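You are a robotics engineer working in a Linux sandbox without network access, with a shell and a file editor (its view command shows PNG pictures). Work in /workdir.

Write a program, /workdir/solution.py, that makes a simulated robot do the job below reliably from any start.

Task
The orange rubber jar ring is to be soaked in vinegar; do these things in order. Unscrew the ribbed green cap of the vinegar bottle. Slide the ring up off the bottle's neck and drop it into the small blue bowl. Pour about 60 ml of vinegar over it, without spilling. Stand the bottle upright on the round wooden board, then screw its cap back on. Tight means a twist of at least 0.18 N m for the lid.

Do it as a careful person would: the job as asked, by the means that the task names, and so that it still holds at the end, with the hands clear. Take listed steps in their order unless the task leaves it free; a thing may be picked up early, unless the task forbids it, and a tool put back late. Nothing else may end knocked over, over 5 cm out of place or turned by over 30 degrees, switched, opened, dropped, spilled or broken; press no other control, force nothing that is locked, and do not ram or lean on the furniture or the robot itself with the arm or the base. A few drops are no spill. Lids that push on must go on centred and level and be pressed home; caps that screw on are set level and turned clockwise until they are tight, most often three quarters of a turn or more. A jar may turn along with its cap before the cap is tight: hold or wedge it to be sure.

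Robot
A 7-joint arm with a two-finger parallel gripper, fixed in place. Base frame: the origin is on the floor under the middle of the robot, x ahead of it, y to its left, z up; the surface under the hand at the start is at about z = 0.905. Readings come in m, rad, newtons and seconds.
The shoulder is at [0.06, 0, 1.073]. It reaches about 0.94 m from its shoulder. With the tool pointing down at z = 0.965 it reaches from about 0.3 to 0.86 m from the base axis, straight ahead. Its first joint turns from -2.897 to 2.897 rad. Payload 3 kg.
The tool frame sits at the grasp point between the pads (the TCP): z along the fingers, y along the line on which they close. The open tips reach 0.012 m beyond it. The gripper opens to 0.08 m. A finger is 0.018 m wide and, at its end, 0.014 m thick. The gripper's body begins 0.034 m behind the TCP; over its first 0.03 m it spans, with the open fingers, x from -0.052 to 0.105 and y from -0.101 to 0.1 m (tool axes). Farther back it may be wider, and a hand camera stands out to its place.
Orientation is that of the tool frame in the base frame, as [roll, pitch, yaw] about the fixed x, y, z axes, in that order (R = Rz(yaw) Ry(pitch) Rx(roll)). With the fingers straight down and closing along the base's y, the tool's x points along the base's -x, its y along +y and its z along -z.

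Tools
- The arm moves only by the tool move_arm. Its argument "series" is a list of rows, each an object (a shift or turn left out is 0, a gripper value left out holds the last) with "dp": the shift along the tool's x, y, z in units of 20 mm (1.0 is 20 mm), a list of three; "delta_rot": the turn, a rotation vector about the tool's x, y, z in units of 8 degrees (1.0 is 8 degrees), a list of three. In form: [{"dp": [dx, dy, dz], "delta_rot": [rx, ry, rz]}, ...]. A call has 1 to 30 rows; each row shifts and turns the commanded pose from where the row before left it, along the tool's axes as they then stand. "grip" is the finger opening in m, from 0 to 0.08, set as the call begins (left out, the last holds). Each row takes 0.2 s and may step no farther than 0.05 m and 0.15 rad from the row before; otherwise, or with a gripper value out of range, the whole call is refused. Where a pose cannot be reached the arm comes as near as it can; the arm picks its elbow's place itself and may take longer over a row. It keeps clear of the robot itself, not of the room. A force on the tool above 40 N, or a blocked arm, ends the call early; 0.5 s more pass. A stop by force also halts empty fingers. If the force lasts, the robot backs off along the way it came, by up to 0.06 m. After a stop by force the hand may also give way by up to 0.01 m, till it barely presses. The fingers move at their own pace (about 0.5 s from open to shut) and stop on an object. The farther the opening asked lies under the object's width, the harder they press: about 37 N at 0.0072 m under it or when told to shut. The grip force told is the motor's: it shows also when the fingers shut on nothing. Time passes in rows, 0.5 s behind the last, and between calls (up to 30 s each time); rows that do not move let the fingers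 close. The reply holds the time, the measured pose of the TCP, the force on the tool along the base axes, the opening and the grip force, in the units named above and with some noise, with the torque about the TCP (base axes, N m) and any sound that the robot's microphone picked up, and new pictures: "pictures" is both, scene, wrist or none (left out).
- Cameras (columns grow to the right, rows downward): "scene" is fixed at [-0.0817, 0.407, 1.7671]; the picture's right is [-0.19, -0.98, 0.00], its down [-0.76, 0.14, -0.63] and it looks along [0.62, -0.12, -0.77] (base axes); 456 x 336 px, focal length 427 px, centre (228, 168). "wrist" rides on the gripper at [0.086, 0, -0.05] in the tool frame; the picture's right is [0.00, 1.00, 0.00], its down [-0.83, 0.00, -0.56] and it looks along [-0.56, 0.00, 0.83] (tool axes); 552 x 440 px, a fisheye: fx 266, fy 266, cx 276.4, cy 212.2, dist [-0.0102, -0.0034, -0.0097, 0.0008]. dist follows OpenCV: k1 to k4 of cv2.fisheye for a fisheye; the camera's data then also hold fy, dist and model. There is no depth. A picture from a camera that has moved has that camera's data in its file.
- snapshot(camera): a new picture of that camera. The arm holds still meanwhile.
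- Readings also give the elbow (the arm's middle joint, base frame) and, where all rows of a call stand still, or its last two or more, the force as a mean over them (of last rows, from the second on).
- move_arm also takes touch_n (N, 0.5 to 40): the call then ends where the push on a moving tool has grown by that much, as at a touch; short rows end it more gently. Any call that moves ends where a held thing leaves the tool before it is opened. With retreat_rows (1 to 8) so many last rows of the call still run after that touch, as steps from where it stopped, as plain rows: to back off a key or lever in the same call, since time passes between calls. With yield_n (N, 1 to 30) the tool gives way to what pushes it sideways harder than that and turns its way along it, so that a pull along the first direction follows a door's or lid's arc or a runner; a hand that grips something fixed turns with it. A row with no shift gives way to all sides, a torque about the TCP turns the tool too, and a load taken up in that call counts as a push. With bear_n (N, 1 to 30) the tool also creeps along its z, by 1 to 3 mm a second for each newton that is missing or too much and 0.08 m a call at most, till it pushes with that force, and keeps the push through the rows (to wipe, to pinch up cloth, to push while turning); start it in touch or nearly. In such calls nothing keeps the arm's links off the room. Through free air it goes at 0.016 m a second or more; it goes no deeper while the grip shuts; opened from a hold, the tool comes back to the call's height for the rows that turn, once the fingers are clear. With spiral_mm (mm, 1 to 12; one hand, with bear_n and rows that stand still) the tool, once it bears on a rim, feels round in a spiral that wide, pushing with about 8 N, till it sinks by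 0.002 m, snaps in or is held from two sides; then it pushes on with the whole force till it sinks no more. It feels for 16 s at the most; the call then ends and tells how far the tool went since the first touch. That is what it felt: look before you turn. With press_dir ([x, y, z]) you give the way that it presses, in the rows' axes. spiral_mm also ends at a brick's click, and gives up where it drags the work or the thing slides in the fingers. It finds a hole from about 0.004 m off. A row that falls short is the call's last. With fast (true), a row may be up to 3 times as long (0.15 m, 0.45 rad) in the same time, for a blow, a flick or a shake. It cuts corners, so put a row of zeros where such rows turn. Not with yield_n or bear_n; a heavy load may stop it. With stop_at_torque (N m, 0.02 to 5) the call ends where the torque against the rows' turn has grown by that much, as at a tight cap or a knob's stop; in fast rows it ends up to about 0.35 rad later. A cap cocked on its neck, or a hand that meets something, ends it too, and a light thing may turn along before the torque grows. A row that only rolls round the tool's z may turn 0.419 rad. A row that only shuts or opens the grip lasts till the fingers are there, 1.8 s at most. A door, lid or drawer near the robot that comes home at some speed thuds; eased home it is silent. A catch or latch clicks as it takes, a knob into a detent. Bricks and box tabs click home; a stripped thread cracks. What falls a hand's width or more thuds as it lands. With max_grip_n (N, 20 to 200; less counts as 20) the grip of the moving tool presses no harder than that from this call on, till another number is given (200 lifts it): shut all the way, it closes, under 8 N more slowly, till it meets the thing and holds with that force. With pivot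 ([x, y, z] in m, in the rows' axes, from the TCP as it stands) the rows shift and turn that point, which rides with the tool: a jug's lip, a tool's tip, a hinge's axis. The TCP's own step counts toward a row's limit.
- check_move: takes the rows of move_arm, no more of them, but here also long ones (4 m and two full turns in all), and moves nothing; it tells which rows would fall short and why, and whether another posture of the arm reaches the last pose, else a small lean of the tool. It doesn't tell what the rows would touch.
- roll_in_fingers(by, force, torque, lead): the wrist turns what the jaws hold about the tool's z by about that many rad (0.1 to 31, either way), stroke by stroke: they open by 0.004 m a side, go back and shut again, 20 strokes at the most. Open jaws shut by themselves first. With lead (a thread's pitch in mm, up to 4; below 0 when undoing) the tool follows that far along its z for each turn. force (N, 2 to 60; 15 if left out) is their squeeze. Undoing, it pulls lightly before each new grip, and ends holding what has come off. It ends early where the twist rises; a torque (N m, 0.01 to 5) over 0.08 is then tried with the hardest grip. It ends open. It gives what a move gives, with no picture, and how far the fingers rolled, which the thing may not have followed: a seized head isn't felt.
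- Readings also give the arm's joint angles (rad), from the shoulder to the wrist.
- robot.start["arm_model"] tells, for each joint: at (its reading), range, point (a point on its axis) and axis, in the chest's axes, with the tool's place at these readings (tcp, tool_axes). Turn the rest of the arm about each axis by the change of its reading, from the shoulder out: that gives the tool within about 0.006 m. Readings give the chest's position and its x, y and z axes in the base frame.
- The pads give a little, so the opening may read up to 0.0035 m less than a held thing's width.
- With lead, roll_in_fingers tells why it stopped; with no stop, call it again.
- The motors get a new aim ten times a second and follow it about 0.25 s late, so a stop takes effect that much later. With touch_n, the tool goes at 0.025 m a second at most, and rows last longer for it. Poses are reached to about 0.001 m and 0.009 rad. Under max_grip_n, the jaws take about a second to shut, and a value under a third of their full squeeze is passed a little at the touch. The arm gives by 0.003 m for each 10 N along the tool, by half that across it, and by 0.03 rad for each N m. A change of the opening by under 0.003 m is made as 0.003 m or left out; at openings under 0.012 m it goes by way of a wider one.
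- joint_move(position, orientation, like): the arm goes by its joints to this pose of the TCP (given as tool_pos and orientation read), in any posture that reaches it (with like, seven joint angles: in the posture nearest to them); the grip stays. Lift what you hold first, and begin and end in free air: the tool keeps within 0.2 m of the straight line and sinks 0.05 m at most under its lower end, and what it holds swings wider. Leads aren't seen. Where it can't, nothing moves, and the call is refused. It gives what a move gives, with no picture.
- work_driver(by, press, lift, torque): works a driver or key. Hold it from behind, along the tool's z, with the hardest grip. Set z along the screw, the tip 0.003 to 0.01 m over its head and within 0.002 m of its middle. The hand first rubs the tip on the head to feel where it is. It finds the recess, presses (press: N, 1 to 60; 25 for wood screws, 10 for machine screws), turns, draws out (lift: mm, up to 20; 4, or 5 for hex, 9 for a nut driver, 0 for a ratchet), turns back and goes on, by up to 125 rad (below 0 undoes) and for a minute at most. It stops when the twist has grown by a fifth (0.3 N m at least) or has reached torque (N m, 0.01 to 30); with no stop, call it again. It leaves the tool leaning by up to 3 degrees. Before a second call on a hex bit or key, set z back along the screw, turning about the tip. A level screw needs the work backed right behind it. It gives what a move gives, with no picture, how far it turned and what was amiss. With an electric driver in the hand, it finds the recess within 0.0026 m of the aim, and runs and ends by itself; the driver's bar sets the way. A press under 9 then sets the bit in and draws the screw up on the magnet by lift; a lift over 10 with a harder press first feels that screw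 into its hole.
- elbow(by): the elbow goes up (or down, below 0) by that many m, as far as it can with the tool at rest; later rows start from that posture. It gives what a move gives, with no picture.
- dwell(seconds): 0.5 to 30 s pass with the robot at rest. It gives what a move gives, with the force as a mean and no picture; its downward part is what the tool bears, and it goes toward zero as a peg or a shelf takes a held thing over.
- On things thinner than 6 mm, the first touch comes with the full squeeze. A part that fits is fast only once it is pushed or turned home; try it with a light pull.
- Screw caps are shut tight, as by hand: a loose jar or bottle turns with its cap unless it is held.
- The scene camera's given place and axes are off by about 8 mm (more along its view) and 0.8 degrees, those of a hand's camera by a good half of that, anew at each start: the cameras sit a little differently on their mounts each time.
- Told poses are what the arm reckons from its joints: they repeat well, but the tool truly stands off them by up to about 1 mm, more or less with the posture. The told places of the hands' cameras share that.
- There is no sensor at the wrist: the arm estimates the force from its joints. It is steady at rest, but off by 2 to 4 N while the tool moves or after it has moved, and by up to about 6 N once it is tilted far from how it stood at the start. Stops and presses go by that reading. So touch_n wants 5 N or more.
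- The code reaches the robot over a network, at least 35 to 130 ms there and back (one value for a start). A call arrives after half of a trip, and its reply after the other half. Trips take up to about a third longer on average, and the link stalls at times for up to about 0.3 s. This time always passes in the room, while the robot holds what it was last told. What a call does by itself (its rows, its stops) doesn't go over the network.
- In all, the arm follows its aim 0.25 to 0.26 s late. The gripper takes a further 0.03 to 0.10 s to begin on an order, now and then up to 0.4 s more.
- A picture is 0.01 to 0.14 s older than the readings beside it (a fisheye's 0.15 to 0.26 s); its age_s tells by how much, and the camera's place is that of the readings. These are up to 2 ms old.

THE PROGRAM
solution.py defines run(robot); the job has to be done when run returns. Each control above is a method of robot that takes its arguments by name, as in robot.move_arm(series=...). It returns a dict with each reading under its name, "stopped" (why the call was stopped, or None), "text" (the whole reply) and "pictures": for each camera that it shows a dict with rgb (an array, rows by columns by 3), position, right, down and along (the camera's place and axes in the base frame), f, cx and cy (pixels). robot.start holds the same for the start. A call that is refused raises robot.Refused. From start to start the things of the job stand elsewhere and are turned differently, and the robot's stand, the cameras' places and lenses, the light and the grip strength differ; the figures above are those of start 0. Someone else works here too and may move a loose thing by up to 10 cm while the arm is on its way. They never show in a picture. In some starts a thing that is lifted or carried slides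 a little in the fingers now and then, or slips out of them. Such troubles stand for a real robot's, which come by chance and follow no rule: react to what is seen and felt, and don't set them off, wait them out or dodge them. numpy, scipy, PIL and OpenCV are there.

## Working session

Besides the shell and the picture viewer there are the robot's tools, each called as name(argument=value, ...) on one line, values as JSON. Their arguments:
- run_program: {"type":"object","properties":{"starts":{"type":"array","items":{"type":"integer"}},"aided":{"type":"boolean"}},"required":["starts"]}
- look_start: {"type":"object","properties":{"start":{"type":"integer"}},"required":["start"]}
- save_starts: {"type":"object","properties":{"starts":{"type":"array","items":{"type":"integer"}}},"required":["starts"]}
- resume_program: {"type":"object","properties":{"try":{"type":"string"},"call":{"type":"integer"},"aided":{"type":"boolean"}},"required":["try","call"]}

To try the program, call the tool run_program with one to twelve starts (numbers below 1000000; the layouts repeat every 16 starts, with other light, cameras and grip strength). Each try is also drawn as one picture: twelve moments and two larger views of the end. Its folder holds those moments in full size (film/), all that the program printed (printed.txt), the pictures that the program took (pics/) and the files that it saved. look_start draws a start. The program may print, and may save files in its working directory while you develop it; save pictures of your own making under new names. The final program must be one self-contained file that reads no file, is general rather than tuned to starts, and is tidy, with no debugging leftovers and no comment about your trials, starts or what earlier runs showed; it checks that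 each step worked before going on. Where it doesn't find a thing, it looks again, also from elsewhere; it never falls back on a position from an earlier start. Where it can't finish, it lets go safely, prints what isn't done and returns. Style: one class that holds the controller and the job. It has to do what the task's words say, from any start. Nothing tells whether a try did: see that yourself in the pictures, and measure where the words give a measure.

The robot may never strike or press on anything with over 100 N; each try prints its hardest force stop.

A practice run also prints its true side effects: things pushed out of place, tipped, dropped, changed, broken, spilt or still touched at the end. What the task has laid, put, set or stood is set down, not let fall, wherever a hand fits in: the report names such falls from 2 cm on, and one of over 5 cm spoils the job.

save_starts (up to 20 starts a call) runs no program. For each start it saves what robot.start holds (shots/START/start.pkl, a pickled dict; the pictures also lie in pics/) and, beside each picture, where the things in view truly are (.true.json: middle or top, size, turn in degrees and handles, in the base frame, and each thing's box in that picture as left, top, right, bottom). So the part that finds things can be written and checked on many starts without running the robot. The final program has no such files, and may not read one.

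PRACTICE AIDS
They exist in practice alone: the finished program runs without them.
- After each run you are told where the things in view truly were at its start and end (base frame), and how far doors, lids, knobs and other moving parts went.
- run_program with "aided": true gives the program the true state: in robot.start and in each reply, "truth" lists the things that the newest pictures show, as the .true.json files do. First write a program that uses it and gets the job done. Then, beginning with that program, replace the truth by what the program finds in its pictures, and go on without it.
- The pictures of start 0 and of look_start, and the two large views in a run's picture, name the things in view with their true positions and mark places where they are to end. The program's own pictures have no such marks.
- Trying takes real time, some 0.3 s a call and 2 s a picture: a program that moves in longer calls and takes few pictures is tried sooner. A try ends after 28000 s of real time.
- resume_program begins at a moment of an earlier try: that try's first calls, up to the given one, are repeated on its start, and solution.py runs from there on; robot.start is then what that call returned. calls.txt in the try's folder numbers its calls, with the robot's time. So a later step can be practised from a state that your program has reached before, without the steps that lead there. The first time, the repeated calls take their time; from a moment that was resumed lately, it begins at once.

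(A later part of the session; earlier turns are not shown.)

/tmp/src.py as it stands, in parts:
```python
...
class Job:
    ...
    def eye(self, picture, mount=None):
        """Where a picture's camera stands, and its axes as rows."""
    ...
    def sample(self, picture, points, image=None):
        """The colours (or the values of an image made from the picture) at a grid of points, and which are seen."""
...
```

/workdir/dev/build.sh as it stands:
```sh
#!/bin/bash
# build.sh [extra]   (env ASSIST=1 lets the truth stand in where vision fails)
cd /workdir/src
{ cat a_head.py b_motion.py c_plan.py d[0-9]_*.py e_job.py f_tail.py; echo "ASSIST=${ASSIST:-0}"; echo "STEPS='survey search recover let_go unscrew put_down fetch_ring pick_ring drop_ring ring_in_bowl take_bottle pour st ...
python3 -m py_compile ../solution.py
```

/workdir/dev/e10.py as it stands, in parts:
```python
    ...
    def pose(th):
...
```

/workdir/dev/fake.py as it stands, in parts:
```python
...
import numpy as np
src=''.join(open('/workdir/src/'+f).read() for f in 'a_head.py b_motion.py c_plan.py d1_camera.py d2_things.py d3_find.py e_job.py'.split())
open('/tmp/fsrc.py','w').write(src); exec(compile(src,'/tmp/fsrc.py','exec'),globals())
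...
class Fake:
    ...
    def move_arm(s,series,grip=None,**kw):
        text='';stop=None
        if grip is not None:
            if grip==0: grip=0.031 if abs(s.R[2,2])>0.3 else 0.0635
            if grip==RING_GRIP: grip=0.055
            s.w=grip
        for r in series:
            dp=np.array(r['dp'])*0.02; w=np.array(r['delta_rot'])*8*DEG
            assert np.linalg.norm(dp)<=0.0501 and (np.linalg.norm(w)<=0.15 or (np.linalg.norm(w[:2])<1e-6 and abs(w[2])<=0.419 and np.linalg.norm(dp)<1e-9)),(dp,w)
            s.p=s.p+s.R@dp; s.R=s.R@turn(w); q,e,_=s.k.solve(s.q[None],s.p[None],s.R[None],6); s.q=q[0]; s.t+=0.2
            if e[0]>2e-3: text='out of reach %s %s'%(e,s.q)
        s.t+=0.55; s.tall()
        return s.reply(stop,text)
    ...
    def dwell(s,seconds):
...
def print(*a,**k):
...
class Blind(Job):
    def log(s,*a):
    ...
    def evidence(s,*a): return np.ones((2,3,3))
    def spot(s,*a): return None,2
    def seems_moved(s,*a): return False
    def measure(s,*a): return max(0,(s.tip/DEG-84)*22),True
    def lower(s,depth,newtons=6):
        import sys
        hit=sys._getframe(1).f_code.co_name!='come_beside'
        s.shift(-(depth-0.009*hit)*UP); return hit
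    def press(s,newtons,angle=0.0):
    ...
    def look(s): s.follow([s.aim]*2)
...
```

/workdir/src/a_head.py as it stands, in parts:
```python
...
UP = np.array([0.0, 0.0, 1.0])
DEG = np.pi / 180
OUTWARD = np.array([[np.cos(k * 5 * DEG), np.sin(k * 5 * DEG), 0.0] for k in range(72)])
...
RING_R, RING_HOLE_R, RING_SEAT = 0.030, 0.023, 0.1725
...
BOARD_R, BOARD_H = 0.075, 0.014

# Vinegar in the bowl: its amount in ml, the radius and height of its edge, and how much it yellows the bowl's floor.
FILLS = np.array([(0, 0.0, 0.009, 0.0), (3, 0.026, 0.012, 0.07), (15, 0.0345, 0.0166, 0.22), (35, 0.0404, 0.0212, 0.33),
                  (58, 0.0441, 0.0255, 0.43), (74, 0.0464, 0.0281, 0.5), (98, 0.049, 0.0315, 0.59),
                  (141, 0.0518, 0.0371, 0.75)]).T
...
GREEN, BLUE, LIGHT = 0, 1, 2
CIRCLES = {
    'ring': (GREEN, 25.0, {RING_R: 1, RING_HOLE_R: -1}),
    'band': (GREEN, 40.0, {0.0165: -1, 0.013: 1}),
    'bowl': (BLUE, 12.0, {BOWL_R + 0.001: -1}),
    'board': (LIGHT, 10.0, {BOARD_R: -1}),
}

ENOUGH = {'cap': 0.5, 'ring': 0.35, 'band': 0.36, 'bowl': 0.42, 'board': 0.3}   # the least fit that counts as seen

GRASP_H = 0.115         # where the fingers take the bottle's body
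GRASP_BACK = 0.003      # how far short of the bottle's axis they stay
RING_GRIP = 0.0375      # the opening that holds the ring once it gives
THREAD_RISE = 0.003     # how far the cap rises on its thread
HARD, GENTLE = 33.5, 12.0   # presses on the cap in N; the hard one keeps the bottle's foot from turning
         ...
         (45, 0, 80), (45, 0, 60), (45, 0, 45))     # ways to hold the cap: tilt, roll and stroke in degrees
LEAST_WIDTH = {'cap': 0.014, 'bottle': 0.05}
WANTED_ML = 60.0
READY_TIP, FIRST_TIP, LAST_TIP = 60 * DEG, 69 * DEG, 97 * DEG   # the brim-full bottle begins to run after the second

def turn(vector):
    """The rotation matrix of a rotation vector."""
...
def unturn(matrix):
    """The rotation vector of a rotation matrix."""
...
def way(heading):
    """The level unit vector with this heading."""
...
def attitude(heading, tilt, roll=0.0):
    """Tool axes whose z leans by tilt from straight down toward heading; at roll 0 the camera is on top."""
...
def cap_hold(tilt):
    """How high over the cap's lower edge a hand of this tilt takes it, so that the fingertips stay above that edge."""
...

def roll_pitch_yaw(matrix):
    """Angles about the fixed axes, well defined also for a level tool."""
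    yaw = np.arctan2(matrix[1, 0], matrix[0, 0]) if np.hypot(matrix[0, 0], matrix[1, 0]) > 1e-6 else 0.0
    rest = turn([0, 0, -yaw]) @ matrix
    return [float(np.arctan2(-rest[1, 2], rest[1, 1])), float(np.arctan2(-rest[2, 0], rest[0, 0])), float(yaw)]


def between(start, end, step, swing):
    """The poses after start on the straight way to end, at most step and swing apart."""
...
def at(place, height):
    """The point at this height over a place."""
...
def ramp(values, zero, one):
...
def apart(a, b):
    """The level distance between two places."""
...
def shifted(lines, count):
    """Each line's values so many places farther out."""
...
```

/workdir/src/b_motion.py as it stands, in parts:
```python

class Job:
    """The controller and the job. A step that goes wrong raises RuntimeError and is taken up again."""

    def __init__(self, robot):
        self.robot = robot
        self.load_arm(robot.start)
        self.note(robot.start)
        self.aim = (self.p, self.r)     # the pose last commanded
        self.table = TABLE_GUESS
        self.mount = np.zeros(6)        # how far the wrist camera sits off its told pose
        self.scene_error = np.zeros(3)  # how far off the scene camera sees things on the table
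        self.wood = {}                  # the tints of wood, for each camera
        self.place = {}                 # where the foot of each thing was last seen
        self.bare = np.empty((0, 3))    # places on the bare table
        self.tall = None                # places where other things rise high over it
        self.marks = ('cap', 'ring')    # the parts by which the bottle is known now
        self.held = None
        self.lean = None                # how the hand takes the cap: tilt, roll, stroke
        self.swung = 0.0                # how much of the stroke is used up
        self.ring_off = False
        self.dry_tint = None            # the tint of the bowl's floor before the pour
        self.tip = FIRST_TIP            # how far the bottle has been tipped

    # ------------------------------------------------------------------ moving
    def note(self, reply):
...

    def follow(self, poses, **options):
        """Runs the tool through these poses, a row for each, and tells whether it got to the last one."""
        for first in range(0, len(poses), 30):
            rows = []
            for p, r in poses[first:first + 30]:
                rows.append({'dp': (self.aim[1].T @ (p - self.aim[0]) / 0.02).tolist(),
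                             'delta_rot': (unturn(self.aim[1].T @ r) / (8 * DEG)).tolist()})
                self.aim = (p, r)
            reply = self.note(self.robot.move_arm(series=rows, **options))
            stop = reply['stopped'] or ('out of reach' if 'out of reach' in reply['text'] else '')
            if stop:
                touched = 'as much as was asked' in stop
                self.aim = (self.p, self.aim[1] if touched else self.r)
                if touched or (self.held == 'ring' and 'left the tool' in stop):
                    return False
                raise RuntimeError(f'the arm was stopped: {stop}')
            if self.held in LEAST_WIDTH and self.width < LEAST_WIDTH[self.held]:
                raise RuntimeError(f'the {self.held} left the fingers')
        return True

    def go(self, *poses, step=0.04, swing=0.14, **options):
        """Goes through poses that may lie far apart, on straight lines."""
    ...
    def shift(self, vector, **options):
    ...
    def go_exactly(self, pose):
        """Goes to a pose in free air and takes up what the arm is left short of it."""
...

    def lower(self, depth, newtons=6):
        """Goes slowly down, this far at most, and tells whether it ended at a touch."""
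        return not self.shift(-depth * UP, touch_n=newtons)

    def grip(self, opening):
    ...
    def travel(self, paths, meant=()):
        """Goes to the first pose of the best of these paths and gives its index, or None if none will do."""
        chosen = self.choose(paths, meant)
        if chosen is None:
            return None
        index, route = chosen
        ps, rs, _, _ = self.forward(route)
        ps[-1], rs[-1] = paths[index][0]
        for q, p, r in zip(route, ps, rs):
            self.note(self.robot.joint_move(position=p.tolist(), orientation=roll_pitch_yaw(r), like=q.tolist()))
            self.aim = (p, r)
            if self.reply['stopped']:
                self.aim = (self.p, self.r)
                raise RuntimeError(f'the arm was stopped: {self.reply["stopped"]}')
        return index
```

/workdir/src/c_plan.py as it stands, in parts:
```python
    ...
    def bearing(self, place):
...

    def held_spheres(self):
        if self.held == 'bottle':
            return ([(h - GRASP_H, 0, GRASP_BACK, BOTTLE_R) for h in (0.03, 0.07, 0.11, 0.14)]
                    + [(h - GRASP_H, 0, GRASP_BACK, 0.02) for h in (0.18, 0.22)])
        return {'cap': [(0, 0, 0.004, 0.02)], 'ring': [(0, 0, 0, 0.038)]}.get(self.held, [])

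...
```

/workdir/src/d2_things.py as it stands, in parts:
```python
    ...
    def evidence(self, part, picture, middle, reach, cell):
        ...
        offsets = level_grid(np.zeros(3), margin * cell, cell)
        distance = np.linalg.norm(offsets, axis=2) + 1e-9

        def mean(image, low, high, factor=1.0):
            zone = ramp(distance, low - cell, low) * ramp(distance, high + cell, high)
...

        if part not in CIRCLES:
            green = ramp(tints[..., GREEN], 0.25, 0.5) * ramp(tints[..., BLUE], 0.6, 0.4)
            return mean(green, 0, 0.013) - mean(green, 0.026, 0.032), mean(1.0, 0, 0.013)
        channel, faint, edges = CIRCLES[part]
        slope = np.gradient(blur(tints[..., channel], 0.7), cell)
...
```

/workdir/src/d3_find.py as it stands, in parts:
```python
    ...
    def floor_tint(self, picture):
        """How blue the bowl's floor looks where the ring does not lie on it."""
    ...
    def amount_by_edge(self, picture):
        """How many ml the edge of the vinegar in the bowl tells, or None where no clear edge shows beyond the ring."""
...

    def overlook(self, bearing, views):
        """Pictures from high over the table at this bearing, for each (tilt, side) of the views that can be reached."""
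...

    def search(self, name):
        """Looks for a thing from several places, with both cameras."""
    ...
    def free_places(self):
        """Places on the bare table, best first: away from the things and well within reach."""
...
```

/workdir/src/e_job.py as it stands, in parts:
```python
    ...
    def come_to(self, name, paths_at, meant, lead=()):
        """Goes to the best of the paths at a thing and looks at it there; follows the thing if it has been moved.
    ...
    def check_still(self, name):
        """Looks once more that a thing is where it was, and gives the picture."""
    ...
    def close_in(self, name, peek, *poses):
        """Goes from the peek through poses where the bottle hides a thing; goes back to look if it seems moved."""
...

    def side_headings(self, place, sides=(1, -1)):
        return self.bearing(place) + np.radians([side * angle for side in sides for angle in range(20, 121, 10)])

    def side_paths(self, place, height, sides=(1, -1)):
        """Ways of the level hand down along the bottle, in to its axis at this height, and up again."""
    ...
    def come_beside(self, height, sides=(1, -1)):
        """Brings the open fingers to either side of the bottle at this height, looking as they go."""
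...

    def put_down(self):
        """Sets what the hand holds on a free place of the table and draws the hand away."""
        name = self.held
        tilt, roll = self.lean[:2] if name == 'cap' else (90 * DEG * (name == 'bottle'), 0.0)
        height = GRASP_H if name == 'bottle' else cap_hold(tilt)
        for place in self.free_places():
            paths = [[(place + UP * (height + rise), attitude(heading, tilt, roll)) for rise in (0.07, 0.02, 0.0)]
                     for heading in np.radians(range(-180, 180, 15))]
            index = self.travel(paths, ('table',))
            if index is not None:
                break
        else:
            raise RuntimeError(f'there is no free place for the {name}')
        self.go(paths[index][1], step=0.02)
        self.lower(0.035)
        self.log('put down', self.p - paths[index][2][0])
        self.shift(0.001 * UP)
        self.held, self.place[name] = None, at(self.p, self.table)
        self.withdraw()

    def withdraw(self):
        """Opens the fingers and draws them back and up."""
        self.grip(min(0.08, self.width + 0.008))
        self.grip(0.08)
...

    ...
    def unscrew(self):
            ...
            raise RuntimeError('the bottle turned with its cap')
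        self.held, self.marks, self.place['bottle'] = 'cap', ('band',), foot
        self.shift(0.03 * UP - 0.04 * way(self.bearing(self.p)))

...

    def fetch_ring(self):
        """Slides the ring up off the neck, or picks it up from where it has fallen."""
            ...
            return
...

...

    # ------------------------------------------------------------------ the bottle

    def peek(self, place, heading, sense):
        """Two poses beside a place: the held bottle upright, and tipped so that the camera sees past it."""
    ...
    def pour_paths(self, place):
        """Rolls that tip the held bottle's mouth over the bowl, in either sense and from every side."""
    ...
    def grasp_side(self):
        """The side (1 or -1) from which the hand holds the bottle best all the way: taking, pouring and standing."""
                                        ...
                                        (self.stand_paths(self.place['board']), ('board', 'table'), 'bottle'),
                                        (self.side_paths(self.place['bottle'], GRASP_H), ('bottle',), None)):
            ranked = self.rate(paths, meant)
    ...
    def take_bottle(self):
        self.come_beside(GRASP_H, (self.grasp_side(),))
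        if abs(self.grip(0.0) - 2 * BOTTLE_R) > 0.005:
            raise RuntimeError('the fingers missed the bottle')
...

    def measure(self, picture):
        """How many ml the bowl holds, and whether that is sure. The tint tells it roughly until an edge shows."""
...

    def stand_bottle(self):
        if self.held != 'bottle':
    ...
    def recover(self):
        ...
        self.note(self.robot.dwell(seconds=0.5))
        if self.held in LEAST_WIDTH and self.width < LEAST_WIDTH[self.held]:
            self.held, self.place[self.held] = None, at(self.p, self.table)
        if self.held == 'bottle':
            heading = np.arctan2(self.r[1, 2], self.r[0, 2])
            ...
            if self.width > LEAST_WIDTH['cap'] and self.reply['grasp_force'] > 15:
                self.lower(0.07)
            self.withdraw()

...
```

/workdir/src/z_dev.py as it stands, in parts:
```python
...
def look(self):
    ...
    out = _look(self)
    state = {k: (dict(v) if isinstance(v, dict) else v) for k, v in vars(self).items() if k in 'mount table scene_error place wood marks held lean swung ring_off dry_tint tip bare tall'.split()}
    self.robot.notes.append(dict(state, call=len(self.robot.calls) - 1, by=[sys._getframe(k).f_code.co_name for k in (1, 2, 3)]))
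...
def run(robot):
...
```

View /tmp/m.png

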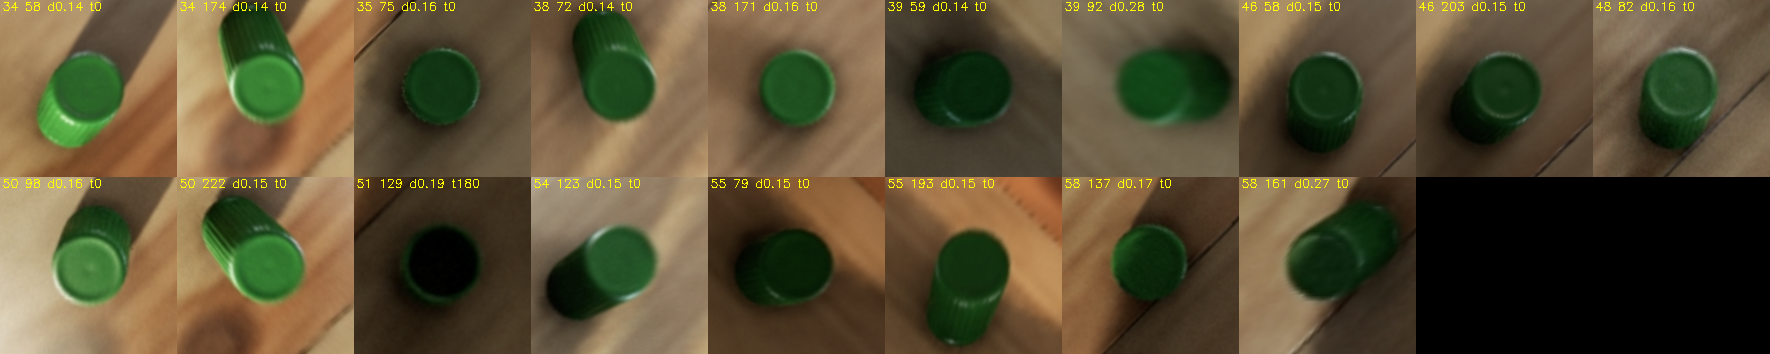

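```bash
cd /workdir; cp -r src src_026; python3 - <<'EOF'
import re
def sub(path, old, new, count=1):
    s=open(path).read()
    assert s.count(old)>=1, (path, old)
    assert count!=1 or s.count(old)==1, (path, old, s.count(old))
    open(path,'w').write(s.replace(old,new))
def cut(path, start, end, new):
    s=open(path).read(); a=s.index(start); b=s.index(end,a)
    open(path,'w').write(s[:a]+new+s[b:])
A,B,C,D2,D3,E=['src/'+f for f in 'a_head.py b_motion.py c_plan.py d2_things.py d3_find.py e_job.py'.split()]

sub(A,"# Vinegar in the bowl:","""# Vinegar in the bottle: its level, the inner radius there, its amount in ml, and the tilt at which it begins to run.
LEVELS = np.array([(0.06, 0.0305, 165, 88.7), (0.1, 0.0305, 282, 84.3), (0.132, 0.0305, 375, 80.2),
                   (0.14, 0.0283, 397, 79.1), (0.15, 0.0255, 420, 77.4), (0.16, 0.0224, 438, 75.6),
                   (0.17, 0.0193, 452, 73.8), (0.19, 0.013, 469, 70.5)]).T * [[1], [1], [1], [DEG]]

# Vinegar in the bowl:""")
sub(A,"    'band': (GREEN, 40.0, {0.0165: -1, 0.013: 1}),\n","")
sub(A,"'band': 0.36,","'band': 0.48,")
sub(A,"RING_GRIP = 0.0375      # the opening that holds the ring once it gives\n",
 "BY_FACES = np.array([0.0, 0.0, 0.036])      # the ring's middle in the tool frame, its wall held from the side\n"
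 "BY_EDGES = np.array([0.0, 0.0265, 0.0105])  # the same, its wall held from above\n")
sub(A,"LEAST_WIDTH = {'cap': 0.014, 'bottle': 0.05}","LEAST_WIDTH = {'cap': 0.014, 'ring': 0.0008, 'bottle': 0.05}")
sub(A,"READY_TIP, FIRST_TIP, LAST_TIP = 60 * DEG, 69 * DEG, 97 * DEG   # the brim-full bottle begins to run after the second",
      "READY_TIP, LAST_TIP = 60 * DEG, 97 * DEG")

sub(B,"""        self.ring_off = False
        self.dry_tint = None            # the tint of the bowl's floor before the pour
        self.tip = FIRST_TIP            # how far the bottle has been tipped
""","""        self.fallen = set()             # what has left the fingers and has not been seen to since
        self.ring_at = BY_FACES
        self.dry_tint = None            # the tint of the bowl's floor before the pour
        self.full = None                # how many ml the bottle held before the pour
        self.tip = None                 # how far the bottle has been tipped
""")
cut(B,"    def follow(","    def go(",'''    def check_stop(self, stop):
        """Raises where a move was cut short or has lost what the hand held."""
        name = self.held
        lost = name and ('left the tool' in stop or self.width < LEAST_WIDTH[name])
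        if lost:
            self.held, self.place[name] = None, self.ground(self.p)
            self.fallen.add(name)
        if lost or stop:
            raise RuntimeError(f'the {name} left the fingers' if lost else f'the arm was stopped: {stop}')

    def follow(self, poses, **options):
        """Runs the tool through these poses, a row for each, and tells whether it got to the last one."""
        for first in range(0, len(poses), 30):
            rows = []
            for p, r in poses[first:first + 30]:
                rows.append({'dp': (self.aim[1].T @ (p - self.aim[0]) / 0.02).tolist(),
                             'delta_rot': (unturn(self.aim[1].T @ r) / (8 * DEG)).tolist()})
                self.aim = (p, r)
            reply = self.note(self.robot.move_arm(series=rows, **options))
            stop = reply['stopped'] or ('out of reach' if 'out of reach' in reply['text'] else '')
            if 'as much as was asked' in stop:
                self.aim = (self.p, self.aim[1])
                return False
            self.check_stop(stop)
        return True

''')
sub(B,'''    def lower(self, depth, newtons=6):
        """Goes slowly down, this far at most, and tells whether it ended at a touch."""
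        return not self.shift(-depth * UP, touch_n=newtons)
''','''    def lower(self, depth, newtons=6, step=0.0015):
        """Goes slowly down, this far at most, and tells whether it ended at a touch."""
        return not self.shift(-depth * UP, step=step, touch_n=newtons)

    def sink_to(self, pose):
        """Goes over a pose and down to it, where nothing should be in the way."""
        self.go((at(pose[0], self.aim[0][2]), pose[1]))
        if self.lower(self.aim[0][2] - pose[0][2], 8, 0.005):
            raise RuntimeError('the hand met something on its way down')
''')
sub(B,"""            if self.reply['stopped']:
                self.aim = (self.p, self.r)
                raise RuntimeError(f'the arm was stopped: {self.reply["stopped"]}')
""","            self.check_stop(self.reply['stopped'] or '')\n")
sub(C,"'ring': [(0, 0, 0, 0.038)]}","'ring': [(*self.ring_at, RING_R)]}")
sub(C,"    def held_spheres(self):",'''    def ground(self, place):
        """The point under a place on what things stand on there: the board or the table."""
        return at(place, self.table + BOARD_H * (apart(place, self.place['board']) < BOARD_R))

    def held_spheres(self):''')

sub(D2,"""        if part not in CIRCLES:
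            green = ramp(tints[..., GREEN], 0.25, 0.5) * ramp(tints[..., BLUE], 0.6, 0.4)
            return mean(green, 0, 0.013) - mean(green, 0.026, 0.032), mean(1.0, 0, 0.013)
""","""        if part == 'cap':
            green = cap_like(tints)
            return mean(green, 0, 0.013) - mean(green, 0.026, 0.032), mean(1.0, 0, 0.013)
        if part == 'band':
            maps = band_like(np.where(seen, tints[..., GREEN], np.nan), -ray, cell)
            return [each[margin:-margin, margin:-margin] for each in maps]
""")
sub(A,"class Job:",'''def cap_like(tints):
    """How much each pixel looks like the green cap or its dark inside."""
    green = np.maximum(ramp(tints[..., GREEN], 0.25, 0.5), ramp(tints[..., GREEN], 0.1, 0.2) * ramp(tints[..., LIGHT], -1.5, -1.8))
    return green * ramp(tints[..., BLUE], 0.7, 0.5)


def band_like(green, toward_eye, cell):
    """How well the near half of a thin green circle fits at each place of a level map, and what share of it shows."""
    toward_eye = toward_eye[..., :2] / (np.linalg.norm(toward_eye[..., :2], axis=2, keepdims=True) + 1e-9)
    fit = seen = 0.0
    for out in OUTWARD[::3, :2]:
        inner, line, outer = (cv2.warpAffine(green, np.column_stack([np.eye(2), -out[::-1] * radius / cell]), green.shape)
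                              for radius in (0.0108, 0.0148, 0.0188))
        ridge, weight = line - np.maximum(inner, outer), ramp(toward_eye @ out, -0.3, 0.1) / 12
        fit, seen = fit + weight * np.nan_to_num(ramp(ridge, 0.03, 0.17)), seen + weight * np.isfinite(ridge)
    return fit, seen


class Job:''')

sub(D3,"    def overlook(self",'''    def amount_in_bottle(self, picture):
        """How many ml the upright bottle in the hand holds, by the dark edge of the vinegar on its far wall."""
        heights, angles = np.meshgrid(np.arange(0.06, 0.19, 0.0005), np.radians(range(-40, 41, 2)))
        radii = np.interp(heights, LEVELS[0], LEVELS[1])
        wall = np.dstack([heights - GRASP_H, radii * np.sin(angles), GRASP_BACK + radii * np.cos(angles)])
        tints, _ = self.sample(picture, self.p + wall @ self.r.T, self.tints(picture))
        blue = tints[..., LIGHT] + tints[..., BLUE]
        drop = np.tanh(np.maximum(shifted(blue, 3) - shifted(blue, -3), 0) / 0.4)
        score = (drop * ramp(shifted(tints[..., GREEN], -5), 0.3, 0.15)).mean(0)
        self.log('level', heights[0, score.argmax()] * 1000, score.max())
        if score.max() < 0.35:
            raise RuntimeError('the level in the bottle does not show')
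        return np.interp(heights[0, score.argmax()], LEVELS[0], LEVELS[2])

    def overlook(self''')

cut(E,"    def side_headings(","    def put_down(","""    def side_headings(self, place, sides=(1, -1)):
        return self.bearing(place) + np.radians([side * angle for side in sides for angle in range(20, 121, 10)])

""")
cut(E,"    def put_down(","    def withdraw(",'''    def put_down(self):
        """Sets what the hand holds on a free place of the table and draws the hand away."""
        name = self.held
        if name == 'cap':
            tilt, roll, height = *self.lean[:2], cap_hold(self.lean[0])
        else:
            tilt, roll, height = (90 * DEG, 0.0, GRASP_H) if name == 'bottle' else (0.0, 0.0, self.ring_at[2] + RING_R)
        for place in self.free_places():
            paths = [[(place + UP * (height + rise), attitude(heading, tilt, roll)) for rise in (0.07, 0.012, 0.0)]
                     for heading in np.radians(range(-180, 180, 15))]
            index = self.travel(paths, ('table',))
            if index is not None:
                break
        else:
            raise RuntimeError(f'there is no free place for the {name}')
        self.sink_to(paths[index][1])
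        self.lower(0.045)
        self.log('put down', self.p - paths[index][2][0])
        self.shift(0.001 * UP)
        self.held, self.place[name] = None, at(self.p, self.table)
        self.withdraw()

''')
sub(E,"self.held, self.marks, self.place['bottle'] = 'cap', ('band',), foot","self.held, self.marks, self.place['bottle'] = 'cap', ('ring', 'band'), foot")
cut(E,"    def fetch_ring(","    # ------------------------------------------------------------------ the bottle",'''    def slide_paths(self, place):
        """Ways of the hand, on its side and nearly level, down beside the neck, in to the ring's wall, and up."""
        rs = [attitude(self.bearing(place) + side * DEG, 76 * DEG, roll * DEG)
              for side in range(-120, 121, 15) for roll in (90, -90)]
        stations = ((0.02, 0.13), (0.02, 0.07), (0.02, 0.0), (0.0, 0.0), (0.0, 0.1))
        return [[(place + UP * (RING_SEAT + rise) - r @ BY_FACES - back * r[:, 2], r) for back, rise in stations]
                for r in rs]

    def pinch_ring(self, ring_at):
        """Shuts the fingers on the ring's wall and lifts it."""
        self.marks = ('band',)
        if not LEAST_WIDTH['ring'] < self.grip(0.0) < 0.009:
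            self.fallen.add('ring')
            raise RuntimeError('the fingers missed the ring')
        self.held, self.ring_at = 'ring', ring_at
        self.shift(0.1 * UP, step=0.012)

    def fetch_ring(self):
        """Slides the ring up off the neck, or picks it up from where it has fallen."""
        self.grip(0.026)
        index, picture = self.come_to('bottle', self.slide_paths, ('bottle',))
        fit, seen = self.evidence('ring', picture, self.place['bottle'] + UP * RING_SEAT, 0.006, 0.001)
        self.log('ring on the neck', (fit / (seen + 0.25)).max())
        if 'ring' in self.fallen and (fit / (seen + 0.25)).max() < 0.6 * ENOUGH['ring']:
            self.pick_ring()
            return
        self.sink_to(self.slide_paths(self.place['bottle'])[index][1])
        self.check_still('bottle')
        _, _, beside, grasp, _ = self.slide_paths(self.place['bottle'])[index]
        self.sink_to(beside)
        self.go_exactly(beside)
        self.go(grasp, step=0.005)
        self.pinch_ring(BY_FACES)

    def pick_ring(self):
        def paths_at(place):
            rs = [attitude(heading, 0.0) for heading in np.radians(range(-180, 180, 15))]
            return [[(place + UP * (0.0015 + rise) - r @ BY_EDGES, r) for rise in (0.13, 0.012, 0.0)] for r in rs]

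        self.search('ring')
        index, _ = self.come_to('ring', paths_at, ('table',))
        self.sink_to(paths_at(self.place['ring'])[index][1])
        self.lower(0.02)
        self.shift(0.0015 * UP)
        self.pinch_ring(BY_EDGES)

    def drop_paths(self, place):
        """Ways to a look down into the bowl, and from there to where the held ring hangs inside its rim."""
        tilt = 45 * DEG * (self.ring_at is BY_FACES)
        rs = [attitude(heading * DEG, tilt, roll * DEG) for heading in range(-180, 180, 15) for roll in (90, -90)]
        return [[(place + UP * height - r @ self.ring_at, r) for height in (0.2, 0.11, 0.055)] for r in rs]

    def drop_ring(self):
        index, _ = self.come_to('bowl', self.drop_paths, ('bowl',))
        self.go(self.drop_paths(self.place['bowl'])[index][1], step=0.025)
        self.check_still('bowl')
        hover, above, low = self.drop_paths(self.place['bowl'])[index]
        self.sink_to(low)
        self.held, self.place['ring'] = None, self.place['bowl']
        self.fallen.add('ring')
        self.grip(0.026)
        self.go(above, hover, step=0.02)

    def ring_in_bowl(self):
        _, picture = self.come_to('bowl', self.drop_paths, ('bowl',))
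        return self.spot('ring', [picture], self.place['bowl'] + 0.01 * UP, 0.025)[1] >= 1

    def move_ring(self):
        if self.held != 'ring':
            if 'ring' in self.fallen and self.ring_in_bowl():
                return
            self.fetch_ring()
        self.drop_ring()
        if not self.ring_in_bowl():
            raise RuntimeError('the ring is not in the bowl')

''')
sub(E,"    def peek(self",'''    def side_paths(self, place, sides=(1, -1)):
        """Ways of the level hand down along the bottle, in to its axis, and up again."""
        stations = ((0.03, 0.31), (0.015, 0.26), (0.015, 0.205), (0.015, GRASP_H), (GRASP_BACK, GRASP_H),
                    (GRASP_BACK, GRASP_H + 0.1))
        return [[(place + UP * rise - back * way(heading), attitude(heading, 90 * DEG)) for back, rise in stations]
                for heading in self.side_headings(place, sides)]

    def peek(self''')
sub(E,"self.side_paths(self.place['bottle'], GRASP_H), ('bottle',), None","self.side_paths(self.place['bottle']), ('bottle',), None")
sub(E,"""        self.come_beside(GRASP_H, (self.grasp_side(),))
""",'''        """Brings the open fingers down on either side of the bottle, looking as they go, and lifts it."""
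        sides = (self.grasp_side(),)
        self.grip(0.08)
        index, _ = self.come_to('bottle', lambda place: self.side_paths(place, sides), ('bottle',))
        for station in (1, 2):
            self.sink_to(self.side_paths(self.place['bottle'], sides)[index][station])
            self.check_still('bottle')
        beside, grasp = self.side_paths(self.place['bottle'], sides)[index][3:5]
        self.sink_to(beside)
        self.go_exactly(grasp)
''')
cut(E,"    def measure(","    def stand_bottle(",'''    def measure(self, picture, upright):
        """Looks into the bowl and at the upright bottle, and gives how many ml have been poured."""
        tint = self.floor_tint(picture)
        edge = self.amount_by_edge(picture)
        self.go(upright)
        left = self.amount_in_bottle(self.look())
        if self.full is None:
            self.full, self.dry_tint, self.tip = left, tint, running_tip(left) - 1.2 * DEG
        rough = np.interp(self.dry_tint - tint, FILLS[3], FILLS[0])
        self.log('measured', self.tip / DEG, 'table', running_tip(left) / DEG, 'poured', self.full - left, 'tint', rough, 'edge', edge)
        return self.full - left

    def pour(self):
        """Tips the bottle farther each time and lets it run out to its lip, and measures in between."""
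        if self.held != 'bottle':
            self.take_bottle()
        index, picture = self.come_to('bowl', self.pour_paths, ('bowl',), lead=(1,))
        while True:
            upright, peek, near, (hand, r), further, _ = self.pour_paths(self.place['bowl'])[index]
            amount = self.measure(picture, upright)
            if amount > WANTED_ML - 5:
                break
            tip = self.tip + running_tip(self.full - WANTED_ML) - running_tip(self.full - amount)
            if tip > LAST_TIP:
                raise RuntimeError('no more vinegar comes')
            self.go(peek)
            self.close_in('bowl', peek, near, (hand, r))
            sense = np.sign(unturn(r.T @ further[1])[2])
            for angle in (tip - 6 * DEG, tip):
                self.go((hand, r @ turn([0, 0, sense * (angle - READY_TIP)])))
            self.note(self.robot.dwell(seconds=9))
            self.tip = max(self.tip + 0.1 * DEG, np.arccos(self.r[2, 0]))
            self.go((hand, r))
            self.go(near, peek, step=0.03)
            picture = self.check_still('bowl')
        print(f'The bowl holds about {amount:.0f} ml.')

''')
sub(A,"def roll_pitch_yaw(",'''def running_tip(amount):
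    """The tilt at which a bottle that holds so many ml begins to run."""
    return np.interp(amount, LEVELS[2], LEVELS[3])


def roll_pitch_yaw(''')
sub(E,"""        if self.held in LEAST_WIDTH and self.width < LEAST_WIDTH[self.held]:
            self.held, self.place[self.held] = None, at(self.p, self.table)
""","")
sub(E,"self.lower(0.07)\n","self.lower(0.07, step=0.002)\n")
sub('src/z_dev.py','swung ring_off dry_tint tip','swung fallen ring_at full dry_tint tip')
sub('src/z_dev.py',"(dict(v) if isinstance(v, dict) else v)","(v.copy() if isinstance(v, (dict, set)) else v)")
sub('dev/fake.py',"            if grip==0: grip=0.031 if abs(s.R[2,2])>0.3 else 0.0635\n            if grip==RING_GRIP: grip=0.055\n","            if grip==0: grip=0.002 if s.w<0.03 else 0.031 if abs(s.R[2,2])>0.3 else 0.0635\n")
sub('dev/fake.py',"    def measure(s,*a): return max(0,(s.tip/DEG-84)*22),True\n","    def measure(s,picture,upright):\n        s.go(upright)\n        if s.full is None: s.full,s.tip=330,80*DEG\n        return max(0,330-np.interp(-s.tip,-LEVELS[3][::-1],LEVELS[2][::-1]))\n")
sub('dev/fake.py',"def lower(s,depth,newtons=6):","def lower(s,depth,newtons=6,step=0):")
sub('dev/fake.py',"!='come_beside'","!='sink_to'")
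sub('dev/fake.py',"s.shift(-(depth-0.009*hit)*UP)","s.shift(-(min(depth,0.012) if hit and sys._getframe(1).f_code.co_name=='put_down' else depth-0.009*hit)*UP)")
EOF
dev/build.sh && timeout 560 python3 dev/fake.py
```

```text
Traceback (most recent call last):
  File "<stdin>", line 97, in <module>
  File "<stdin>", line 4, in sub
AssertionError: ('src/a_head.py', 'class Job:')
Traceback (most recent call last):
  File "/workdir/dev/fake.py", line 83, in <module>
    for step in (j.uncap,j.move_ring,j.pour,j.stand_bottle,j.recap): step()
                                                                     ~~~~^^
  File "/tmp/fsrc.py", line 987, in uncap
    self.unscrew()
    ~~~~~~~~~~~~^^
  File "/tmp/fsrc.py", line 967, in unscrew
    self.take_cap('bottle', 1)
    ~~~~~~~~~~~~~^^^^^^^^^^^^^
  File "/tmp/fsrc.py", line 918, in take_cap
    self.grip(0.08)
    ~~~~~~~~~^^^^^^
  File "/tmp/fsrc.py", line 238, in grip
    self.follow([self.aim], grip=opening)
    ~~~~~~~~~~~^^^^^^^^^^^^^^^^^^^^^^^^^^
  File "/tmp/fsrc.py", line 204, in follow
    reply = self.note(self.robot.move_arm(series=rows, **options))
                      ~~~~~~~~~~~~~~~~~~~^^^^^^^^^^^^^^^^^^^^^^^^
  File "/workdir/dev/fake.py", line 25, in move_arm
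    if grip==RING_GRIP: grip=0.055
             ^^^^^^^^^
NameError: name 'RING_GRIP' is not defined. Did you mean: 'RING_R'?
```

```bash
cd /workdir; cat > dev/ed.py <<'EOF'
def sub(path, old, new, count=1):
    s=open(path).read()
    assert s.count(old)>=1, (path, old)
    assert count!=1 or s.count(old)==1, (path, old, s.count(old))
    open(path,'w').write(s.replace(old,new))
def cut(path, start, end, new):
    s=open(path).read(); a=s.index(start); b=s.index(end,a) if end else len(s)
    open(path,'w').write(s[:a]+new+s[b:])
A,B,C,D1,D2,D3,E,Z=['/workdir/src/'+f for f in 'a_head.py b_motion.py c_plan.py d1_camera.py d2_things.py d3_find.py e_job.py z_dev.py'.split()]
EOF
python3 - <<'EOF'
import sys; sys.path.insert(0,'/workdir/dev')
from ed import *
sub(B,"class Job:",'''def cap_like(tints):
    """How much each pixel looks like the green cap or its dark inside."""
    green, dark = tints[..., GREEN], ramp(tints[..., LIGHT], -1.5, -1.8)
    return np.maximum(ramp(green, 0.25, 0.5), ramp(green, 0.1, 0.2) * dark) * ramp(tints[..., BLUE], 0.7, 0.5)


def band_like(green, toward_eye, cell):
    """How well the near half of a thin green circle fits at each place of a level map, and what share of it shows."""
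    toward_eye = toward_eye[..., :2] / (np.linalg.norm(toward_eye[..., :2], axis=2, keepdims=True) + 1e-9)
    fit = seen = 0.0
    for out in OUTWARD[::3, :2]:
        inner, line, outer = (cv2.warpAffine(green, np.column_stack([np.eye(2), -out[::-1] * radius / cell]), green.shape)
                              for radius in (0.0108, 0.0148, 0.0188))
        ridge, weight = line - np.maximum(inner, outer), ramp(toward_eye @ out, -0.3, 0.1) / 12
        fit, seen = fit + weight * np.nan_to_num(ramp(ridge, 0.03, 0.17)), seen + weight * np.isfinite(ridge)
    return fit, seen


class Job:''')

sub(D3,"    def overlook(self",'''    def amount_in_bottle(self, picture):
        """How many ml the upright bottle in the hand holds, by the dark edge of the vinegar on its far wall."""
        heights, angles = np.meshgrid(np.arange(0.06, 0.19, 0.0005), np.radians(range(-40, 41, 2)))
        radii = np.interp(heights, LEVELS[0], LEVELS[1])
        wall = np.dstack([heights - GRASP_H, radii * np.sin(angles), GRASP_BACK + radii * np.cos(angles)])
        tints, _ = self.sample(picture, self.p + wall @ self.r.T, self.tints(picture))
        blue = tints[..., LIGHT] + tints[..., BLUE]
        drop = np.tanh(np.maximum(shifted(blue, 3) - shifted(blue, -3), 0) / 0.4)
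        score = (drop * ramp(shifted(tints[..., GREEN], -5), 0.3, 0.15)).mean(0)
        self.log('level', heights[0, score.argmax()] * 1000, score.max())
        if score.max() < 0.35:
            raise RuntimeError('the level in the bottle does not show')
        return np.interp(heights[0, score.argmax()], LEVELS[0], LEVELS[2])

    def overlook(self''')

cut(E,"    def side_headings(","    def put_down(","""    def side_headings(self, place, sides=(1, -1)):
        return self.bearing(place) + np.radians([side * angle for side in sides for angle in range(20, 121, 10)])

""")
cut(E,"    def put_down(","    def withdraw(",'''    def put_down(self):
        """Sets what the hand holds on a free place of the table and draws the hand away."""
        name = self.held
        if name == 'cap':
            tilt, roll, height = *self.lean[:2], cap_hold(self.lean[0])
        else:
            tilt, roll, height = (90 * DEG, 0.0, GRASP_H) if name == 'bottle' else (0.0, 0.0, self.ring_at[2] + RING_R)
        for place in self.free_places():
            paths = [[(place + UP * (height + rise), attitude(heading, tilt, roll)) for rise in (0.07, 0.012, 0.0)]
                     for heading in np.radians(range(-180, 180, 15))]
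            index = self.travel(paths, ('table',))
            if index is not None:
                break
        else:
            raise RuntimeError(f'there is no free place for the {name}')
        self.sink_to(paths[index][1])
        self.lower(0.045)
        self.log('put down', self.p - paths[index][2][0])
        self.shift(0.001 * UP)
        self.held, self.place[name] = None, at(self.p, self.table)
        self.withdraw()

''')
sub(E,"self.held, self.marks, self.place['bottle'] = 'cap', ('band',), foot","self.held, self.marks, self.place['bottle'] = 'cap', ('ring', 'band'), foot")
cut(E,"    def fetch_ring(","    # ------------------------------------------------------------------ the bottle",'''    def slide_paths(self, place):
        """Ways of the hand, on its side and nearly level, down beside the neck, in to the ring's wall, and up."""
        rs = [attitude(self.bearing(place) + side * DEG, 76 * DEG, roll * DEG)
              for side in range(-120, 121, 15) for roll in (90, -90)]
        stations = ((0.02, 0.13), (0.02, 0.07), (0.02, 0.0), (0.0, 0.0), (0.0, 0.1))
        return [[(place + UP * (RING_SEAT + rise) - r @ BY_FACES - back * r[:, 2], r) for back, rise in stations]
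                for r in rs]

    def pinch_ring(self, ring_at):
        """Shuts the fingers on the ring's wall and lifts it."""
        self.marks = ('band',)
        if not LEAST_WIDTH['ring'] < self.grip(0.0) < 0.009:
            self.fallen.add('ring')
            raise RuntimeError('the fingers missed the ring')
        self.held, self.ring_at = 'ring', ring_at
        self.shift(0.1 * UP, step=0.012)

    def fetch_ring(self):
        """Slides the ring up off the neck, or picks it up from where it has fallen."""
        self.grip(0.026)
        index, picture = self.come_to('bottle', self.slide_paths, ('bottle',))
        fit, seen = self.evidence('ring', picture, self.place['bottle'] + UP * RING_SEAT, 0.006, 0.001)
        self.log('ring on the neck', (fit / (seen + 0.25)).max())
        if 'ring' in self.fallen and (fit / (seen + 0.25)).max() < 0.6 * ENOUGH['ring']:
            self.pick_ring()
            return
        self.sink_to(self.slide_paths(self.place['bottle'])[index][1])
        self.check_still('bottle')
        _, _, beside, grasp, _ = self.slide_paths(self.place['bottle'])[index]
        self.sink_to(beside)
        self.go_exactly(beside)
        self.go(grasp, step=0.005)
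        self.pinch_ring(BY_FACES)

    def pick_ring(self):
        def paths_at(place):
            rs = [attitude(heading, 0.0) for heading in np.radians(range(-180, 180, 15))]
            return [[(place + UP * (0.0015 + rise) - r @ BY_EDGES, r) for rise in (0.13, 0.012, 0.0)] for r in rs]

        self.search('ring')
        index, _ = self.come_to('ring', paths_at, ('table',))
        self.sink_to(paths_at(self.place['ring'])[index][1])
        self.lower(0.02)
        self.shift(0.0015 * UP)
        self.pinch_ring(BY_EDGES)

    def drop_paths(self, place):
        """Ways to a look down into the bowl, and from there to where the held ring hangs inside its rim."""
        tilt = 45 * DEG * (self.ring_at[1] == 0)
        rs = [attitude(heading * DEG, tilt, roll * DEG) for heading in range(-180, 180, 15) for roll in (90, -90)]
        return [[(place + UP * height - r @ self.ring_at, r) for height in (0.2, 0.11, 0.055)] for r in rs]

    def drop_ring(self):
        index, _ = self.come_to('bowl', self.drop_paths, ('bowl',))
        self.go(self.drop_paths(self.place['bowl'])[index][1], step=0.025)
        self.check_still('bowl')
        hover, above, low = self.drop_paths(self.place['bowl'])[index]
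        self.sink_to(low)
        self.held, self.place['ring'] = None, self.place['bowl']
        self.fallen.add('ring')
        self.grip(0.026)
        self.go(above, hover, step=0.02)

    def ring_in_bowl(self):
        _, picture = self.come_to('bowl', self.drop_paths, ('bowl',))
        return self.spot('ring', [picture], self.place['bowl'] + 0.01 * UP, 0.025)[1] >= 1

    def move_ring(self):
        if self.held != 'ring':
            if 'ring' in self.fallen and self.ring_in_bowl():
                return
            self.fetch_ring()
        self.drop_ring()
        if not self.ring_in_bowl():
            raise RuntimeError('the ring is not in the bowl')

''')
sub(E,"    def peek(self",'''    def side_paths(self, place, sides=(1, -1)):
        """Ways of the level hand down along the bottle, in to its axis, and up again."""
        stations = ((0.03, 0.31), (0.015, 0.26), (0.015, 0.205), (0.015, GRASP_H), (GRASP_BACK, GRASP_H),
                    (GRASP_BACK, GRASP_H + 0.1))
        return [[(place + UP * rise - back * way(heading), attitude(heading, 90 * DEG)) for back, rise in stations]
                for heading in self.side_headings(place, sides)]

    def peek(self''')
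sub(E,"self.side_paths(self.place['bottle'], GRASP_H), ('bottle',), None","self.side_paths(self.place['bottle']), ('bottle',), None")
sub(E,"""        self.come_beside(GRASP_H, (self.grasp_side(),))
""",'''        """Brings the open fingers down on either side of the bottle, looking as they go, and lifts it."""
        sides = (self.grasp_side(),)
        self.grip(0.08)
        index, _ = self.come_to('bottle', lambda place: self.side_paths(place, sides), ('bottle',))
        for station in (1, 2):
            self.sink_to(self.side_paths(self.place['bottle'], sides)[index][station])
            self.check_still('bottle')
        beside, grasp = self.side_paths(self.place['bottle'], sides)[index][3:5]
        self.sink_to(beside)
        self.go_exactly(grasp)
''')
cut(E,"    def measure(","    def stand_bottle(",'''    def measure(self, picture, upright):
        """Looks into the bowl and at the upright bottle, and gives how many ml have been poured."""
        tint = self.floor_tint(picture)
        edge = self.amount_by_edge(picture)
        self.go(upright)
        left = self.amount_in_bottle(self.look())
        if self.full is None:
            self.full, self.dry_tint, self.tip = left, tint, running_tip(left) - 1.2 * DEG
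        rough = np.interp(self.dry_tint - tint, FILLS[3], FILLS[0])
        self.log('measured', self.tip / DEG, 'table', running_tip(left) / DEG, 'poured', self.full - left, 'tint', rough, 'edge', edge)
        return self.full - left

    def pour(self):
        """Tips the bottle farther each time and lets it run out to its lip, and measures in between."""
        if self.held != 'bottle':
            self.take_bottle()
        index, picture = self.come_to('bowl', self.pour_paths, ('bowl',), lead=(1,))
        while True:
            upright, peek, near, (hand, r), further, _ = self.pour_paths(self.place['bowl'])[index]
            amount = self.measure(picture, upright)
            if amount > WANTED_ML - 5:
                break
            tip = self.tip + running_tip(self.full - WANTED_ML) - running_tip(self.full - amount)
            if tip > LAST_TIP:
                raise RuntimeError('no more vinegar comes')
            self.go(peek)
            self.close_in('bowl', peek, near, (hand, r))
            sense = np.sign(unturn(r.T @ further[1])[2])
            for angle in (tip - 6 * DEG, tip):
                self.go((hand, r @ turn([0, 0, sense * (angle - READY_TIP)])))
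            self.note(self.robot.dwell(seconds=9))
            self.tip = max(self.tip + 0.1 * DEG, np.arccos(self.r[2, 0]))
            self.go((hand, r))
            self.go(near, peek, step=0.03)
            picture = self.check_still('bowl')
        print(f'The bowl holds about {amount:.0f} ml.')

''')
sub(A,"def roll_pitch_yaw(",'''def running_tip(amount):
    """The tilt at which a bottle that holds so many ml begins to run."""
    return np.interp(amount, LEVELS[2], LEVELS[3])


def roll_pitch_yaw(''')
sub(E,"""        if self.held in LEAST_WIDTH and self.width < LEAST_WIDTH[self.held]:
            self.held, self.place[self.held] = None, at(self.p, self.table)
""","")
sub(E,"self.lower(0.07)\n","self.lower(0.07, step=0.002)\n")
sub(Z,'swung ring_off dry_tint tip','swung fallen ring_at full dry_tint tip')
sub(Z,"(dict(v) if isinstance(v, dict) else v)","(v.copy() if isinstance(v, (dict, set)) else v)")
F='/workdir/dev/fake.py'
sub(F,"            if grip==0: grip=0.031 if abs(s.R[2,2])>0.3 else 0.0635\n            if grip==RING_GRIP: grip=0.055\n","            if grip==0: grip=0.002 if s.w<0.03 else 0.031 if abs(s.R[2,2])>0.3 else 0.0635\n")
sub(F,"    def measure(s,*a): return max(0,(s.tip/DEG-84)*22),True\n","    def measure(s,picture,upright):\n        s.go(upright)\n        if s.full is None: s.full,s.tip=330,80*DEG\n        return max(0,330-np.interp(-s.tip,-LEVELS[3],LEVELS[2]))\n")
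sub(F,"def lower(s,depth,newtons=6):","def lower(s,depth,newtons=6,step=0):")
sub(F,"!='come_beside'","!='sink_to'")
sub(F,"s.shift(-(depth-0.009*hit)*UP)","s.shift(-(0.012 if sys._getframe(1).f_code.co_name=='put_down' else depth-0.009*hit)*UP)")
EOF
dev/build.sh && timeout 560 python3 dev/fake.py
```

```text
0 ok 342 cpu 3.8 [ 10. 180. 140.] [  0.   0. 200.] tall 0.114
1 ok 329 cpu 3.8 [  0.   0. 200.] [  0.   0. 200.] tall 1.000
2 ok 357 cpu 4.2 [  0.   0. 200.] [ 18. 180. 100.] tall 0.123
3 ok 418 cpu 4.4 [38.  0. 80.] [38.  0. 80.] tall 0.076
4 ok 359 cpu 3.9 [  0.   0. 200.] [ 10. 180. 140.] tall 1.000
5 ok 333 cpu 3.9 [  0.   0. 200.] [  0.   0. 200.] tall 0.103
6 ok 400 cpu 4.4 [ 18. 180. 130.] [38.  0. 80.] tall 0.102
7 ok 357 cpu 3.7 [  0.   0. 200.] [ 18. 180. 130.] tall 0.050
8 ok 332 cpu 4.1 [  0.   0. 200.] [  0.   0. 200.] tall 0.196
9 ok 358 cpu 4.0 [  0.   0. 200.] [ 10. 180. 140.] tall 0.101
10 ok 390 cpu 4.8 [45.  0. 80.] [ 10. 180. 140.] tall 0.094
11 ok 335 cpu 4.2 [  0.   0. 200.] [  0.   0. 200.] tall 0.100
12 ok 339 cpu 3.9 [  0.   0. 200.] [  0.   0. 200.] tall 1.000
13 ok 331 cpu 4.2 [  0.   0. 200.] [  0.   0. 200.] tall 0.126
14 ok 338 cpu 4.1 [  0.   0. 200.] [  0.   0. 200.] tall 1.000
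15 ok 341 cpu 4.5 [  0.   0. 200.] [  0.   0. 200.] tall 0.097
```

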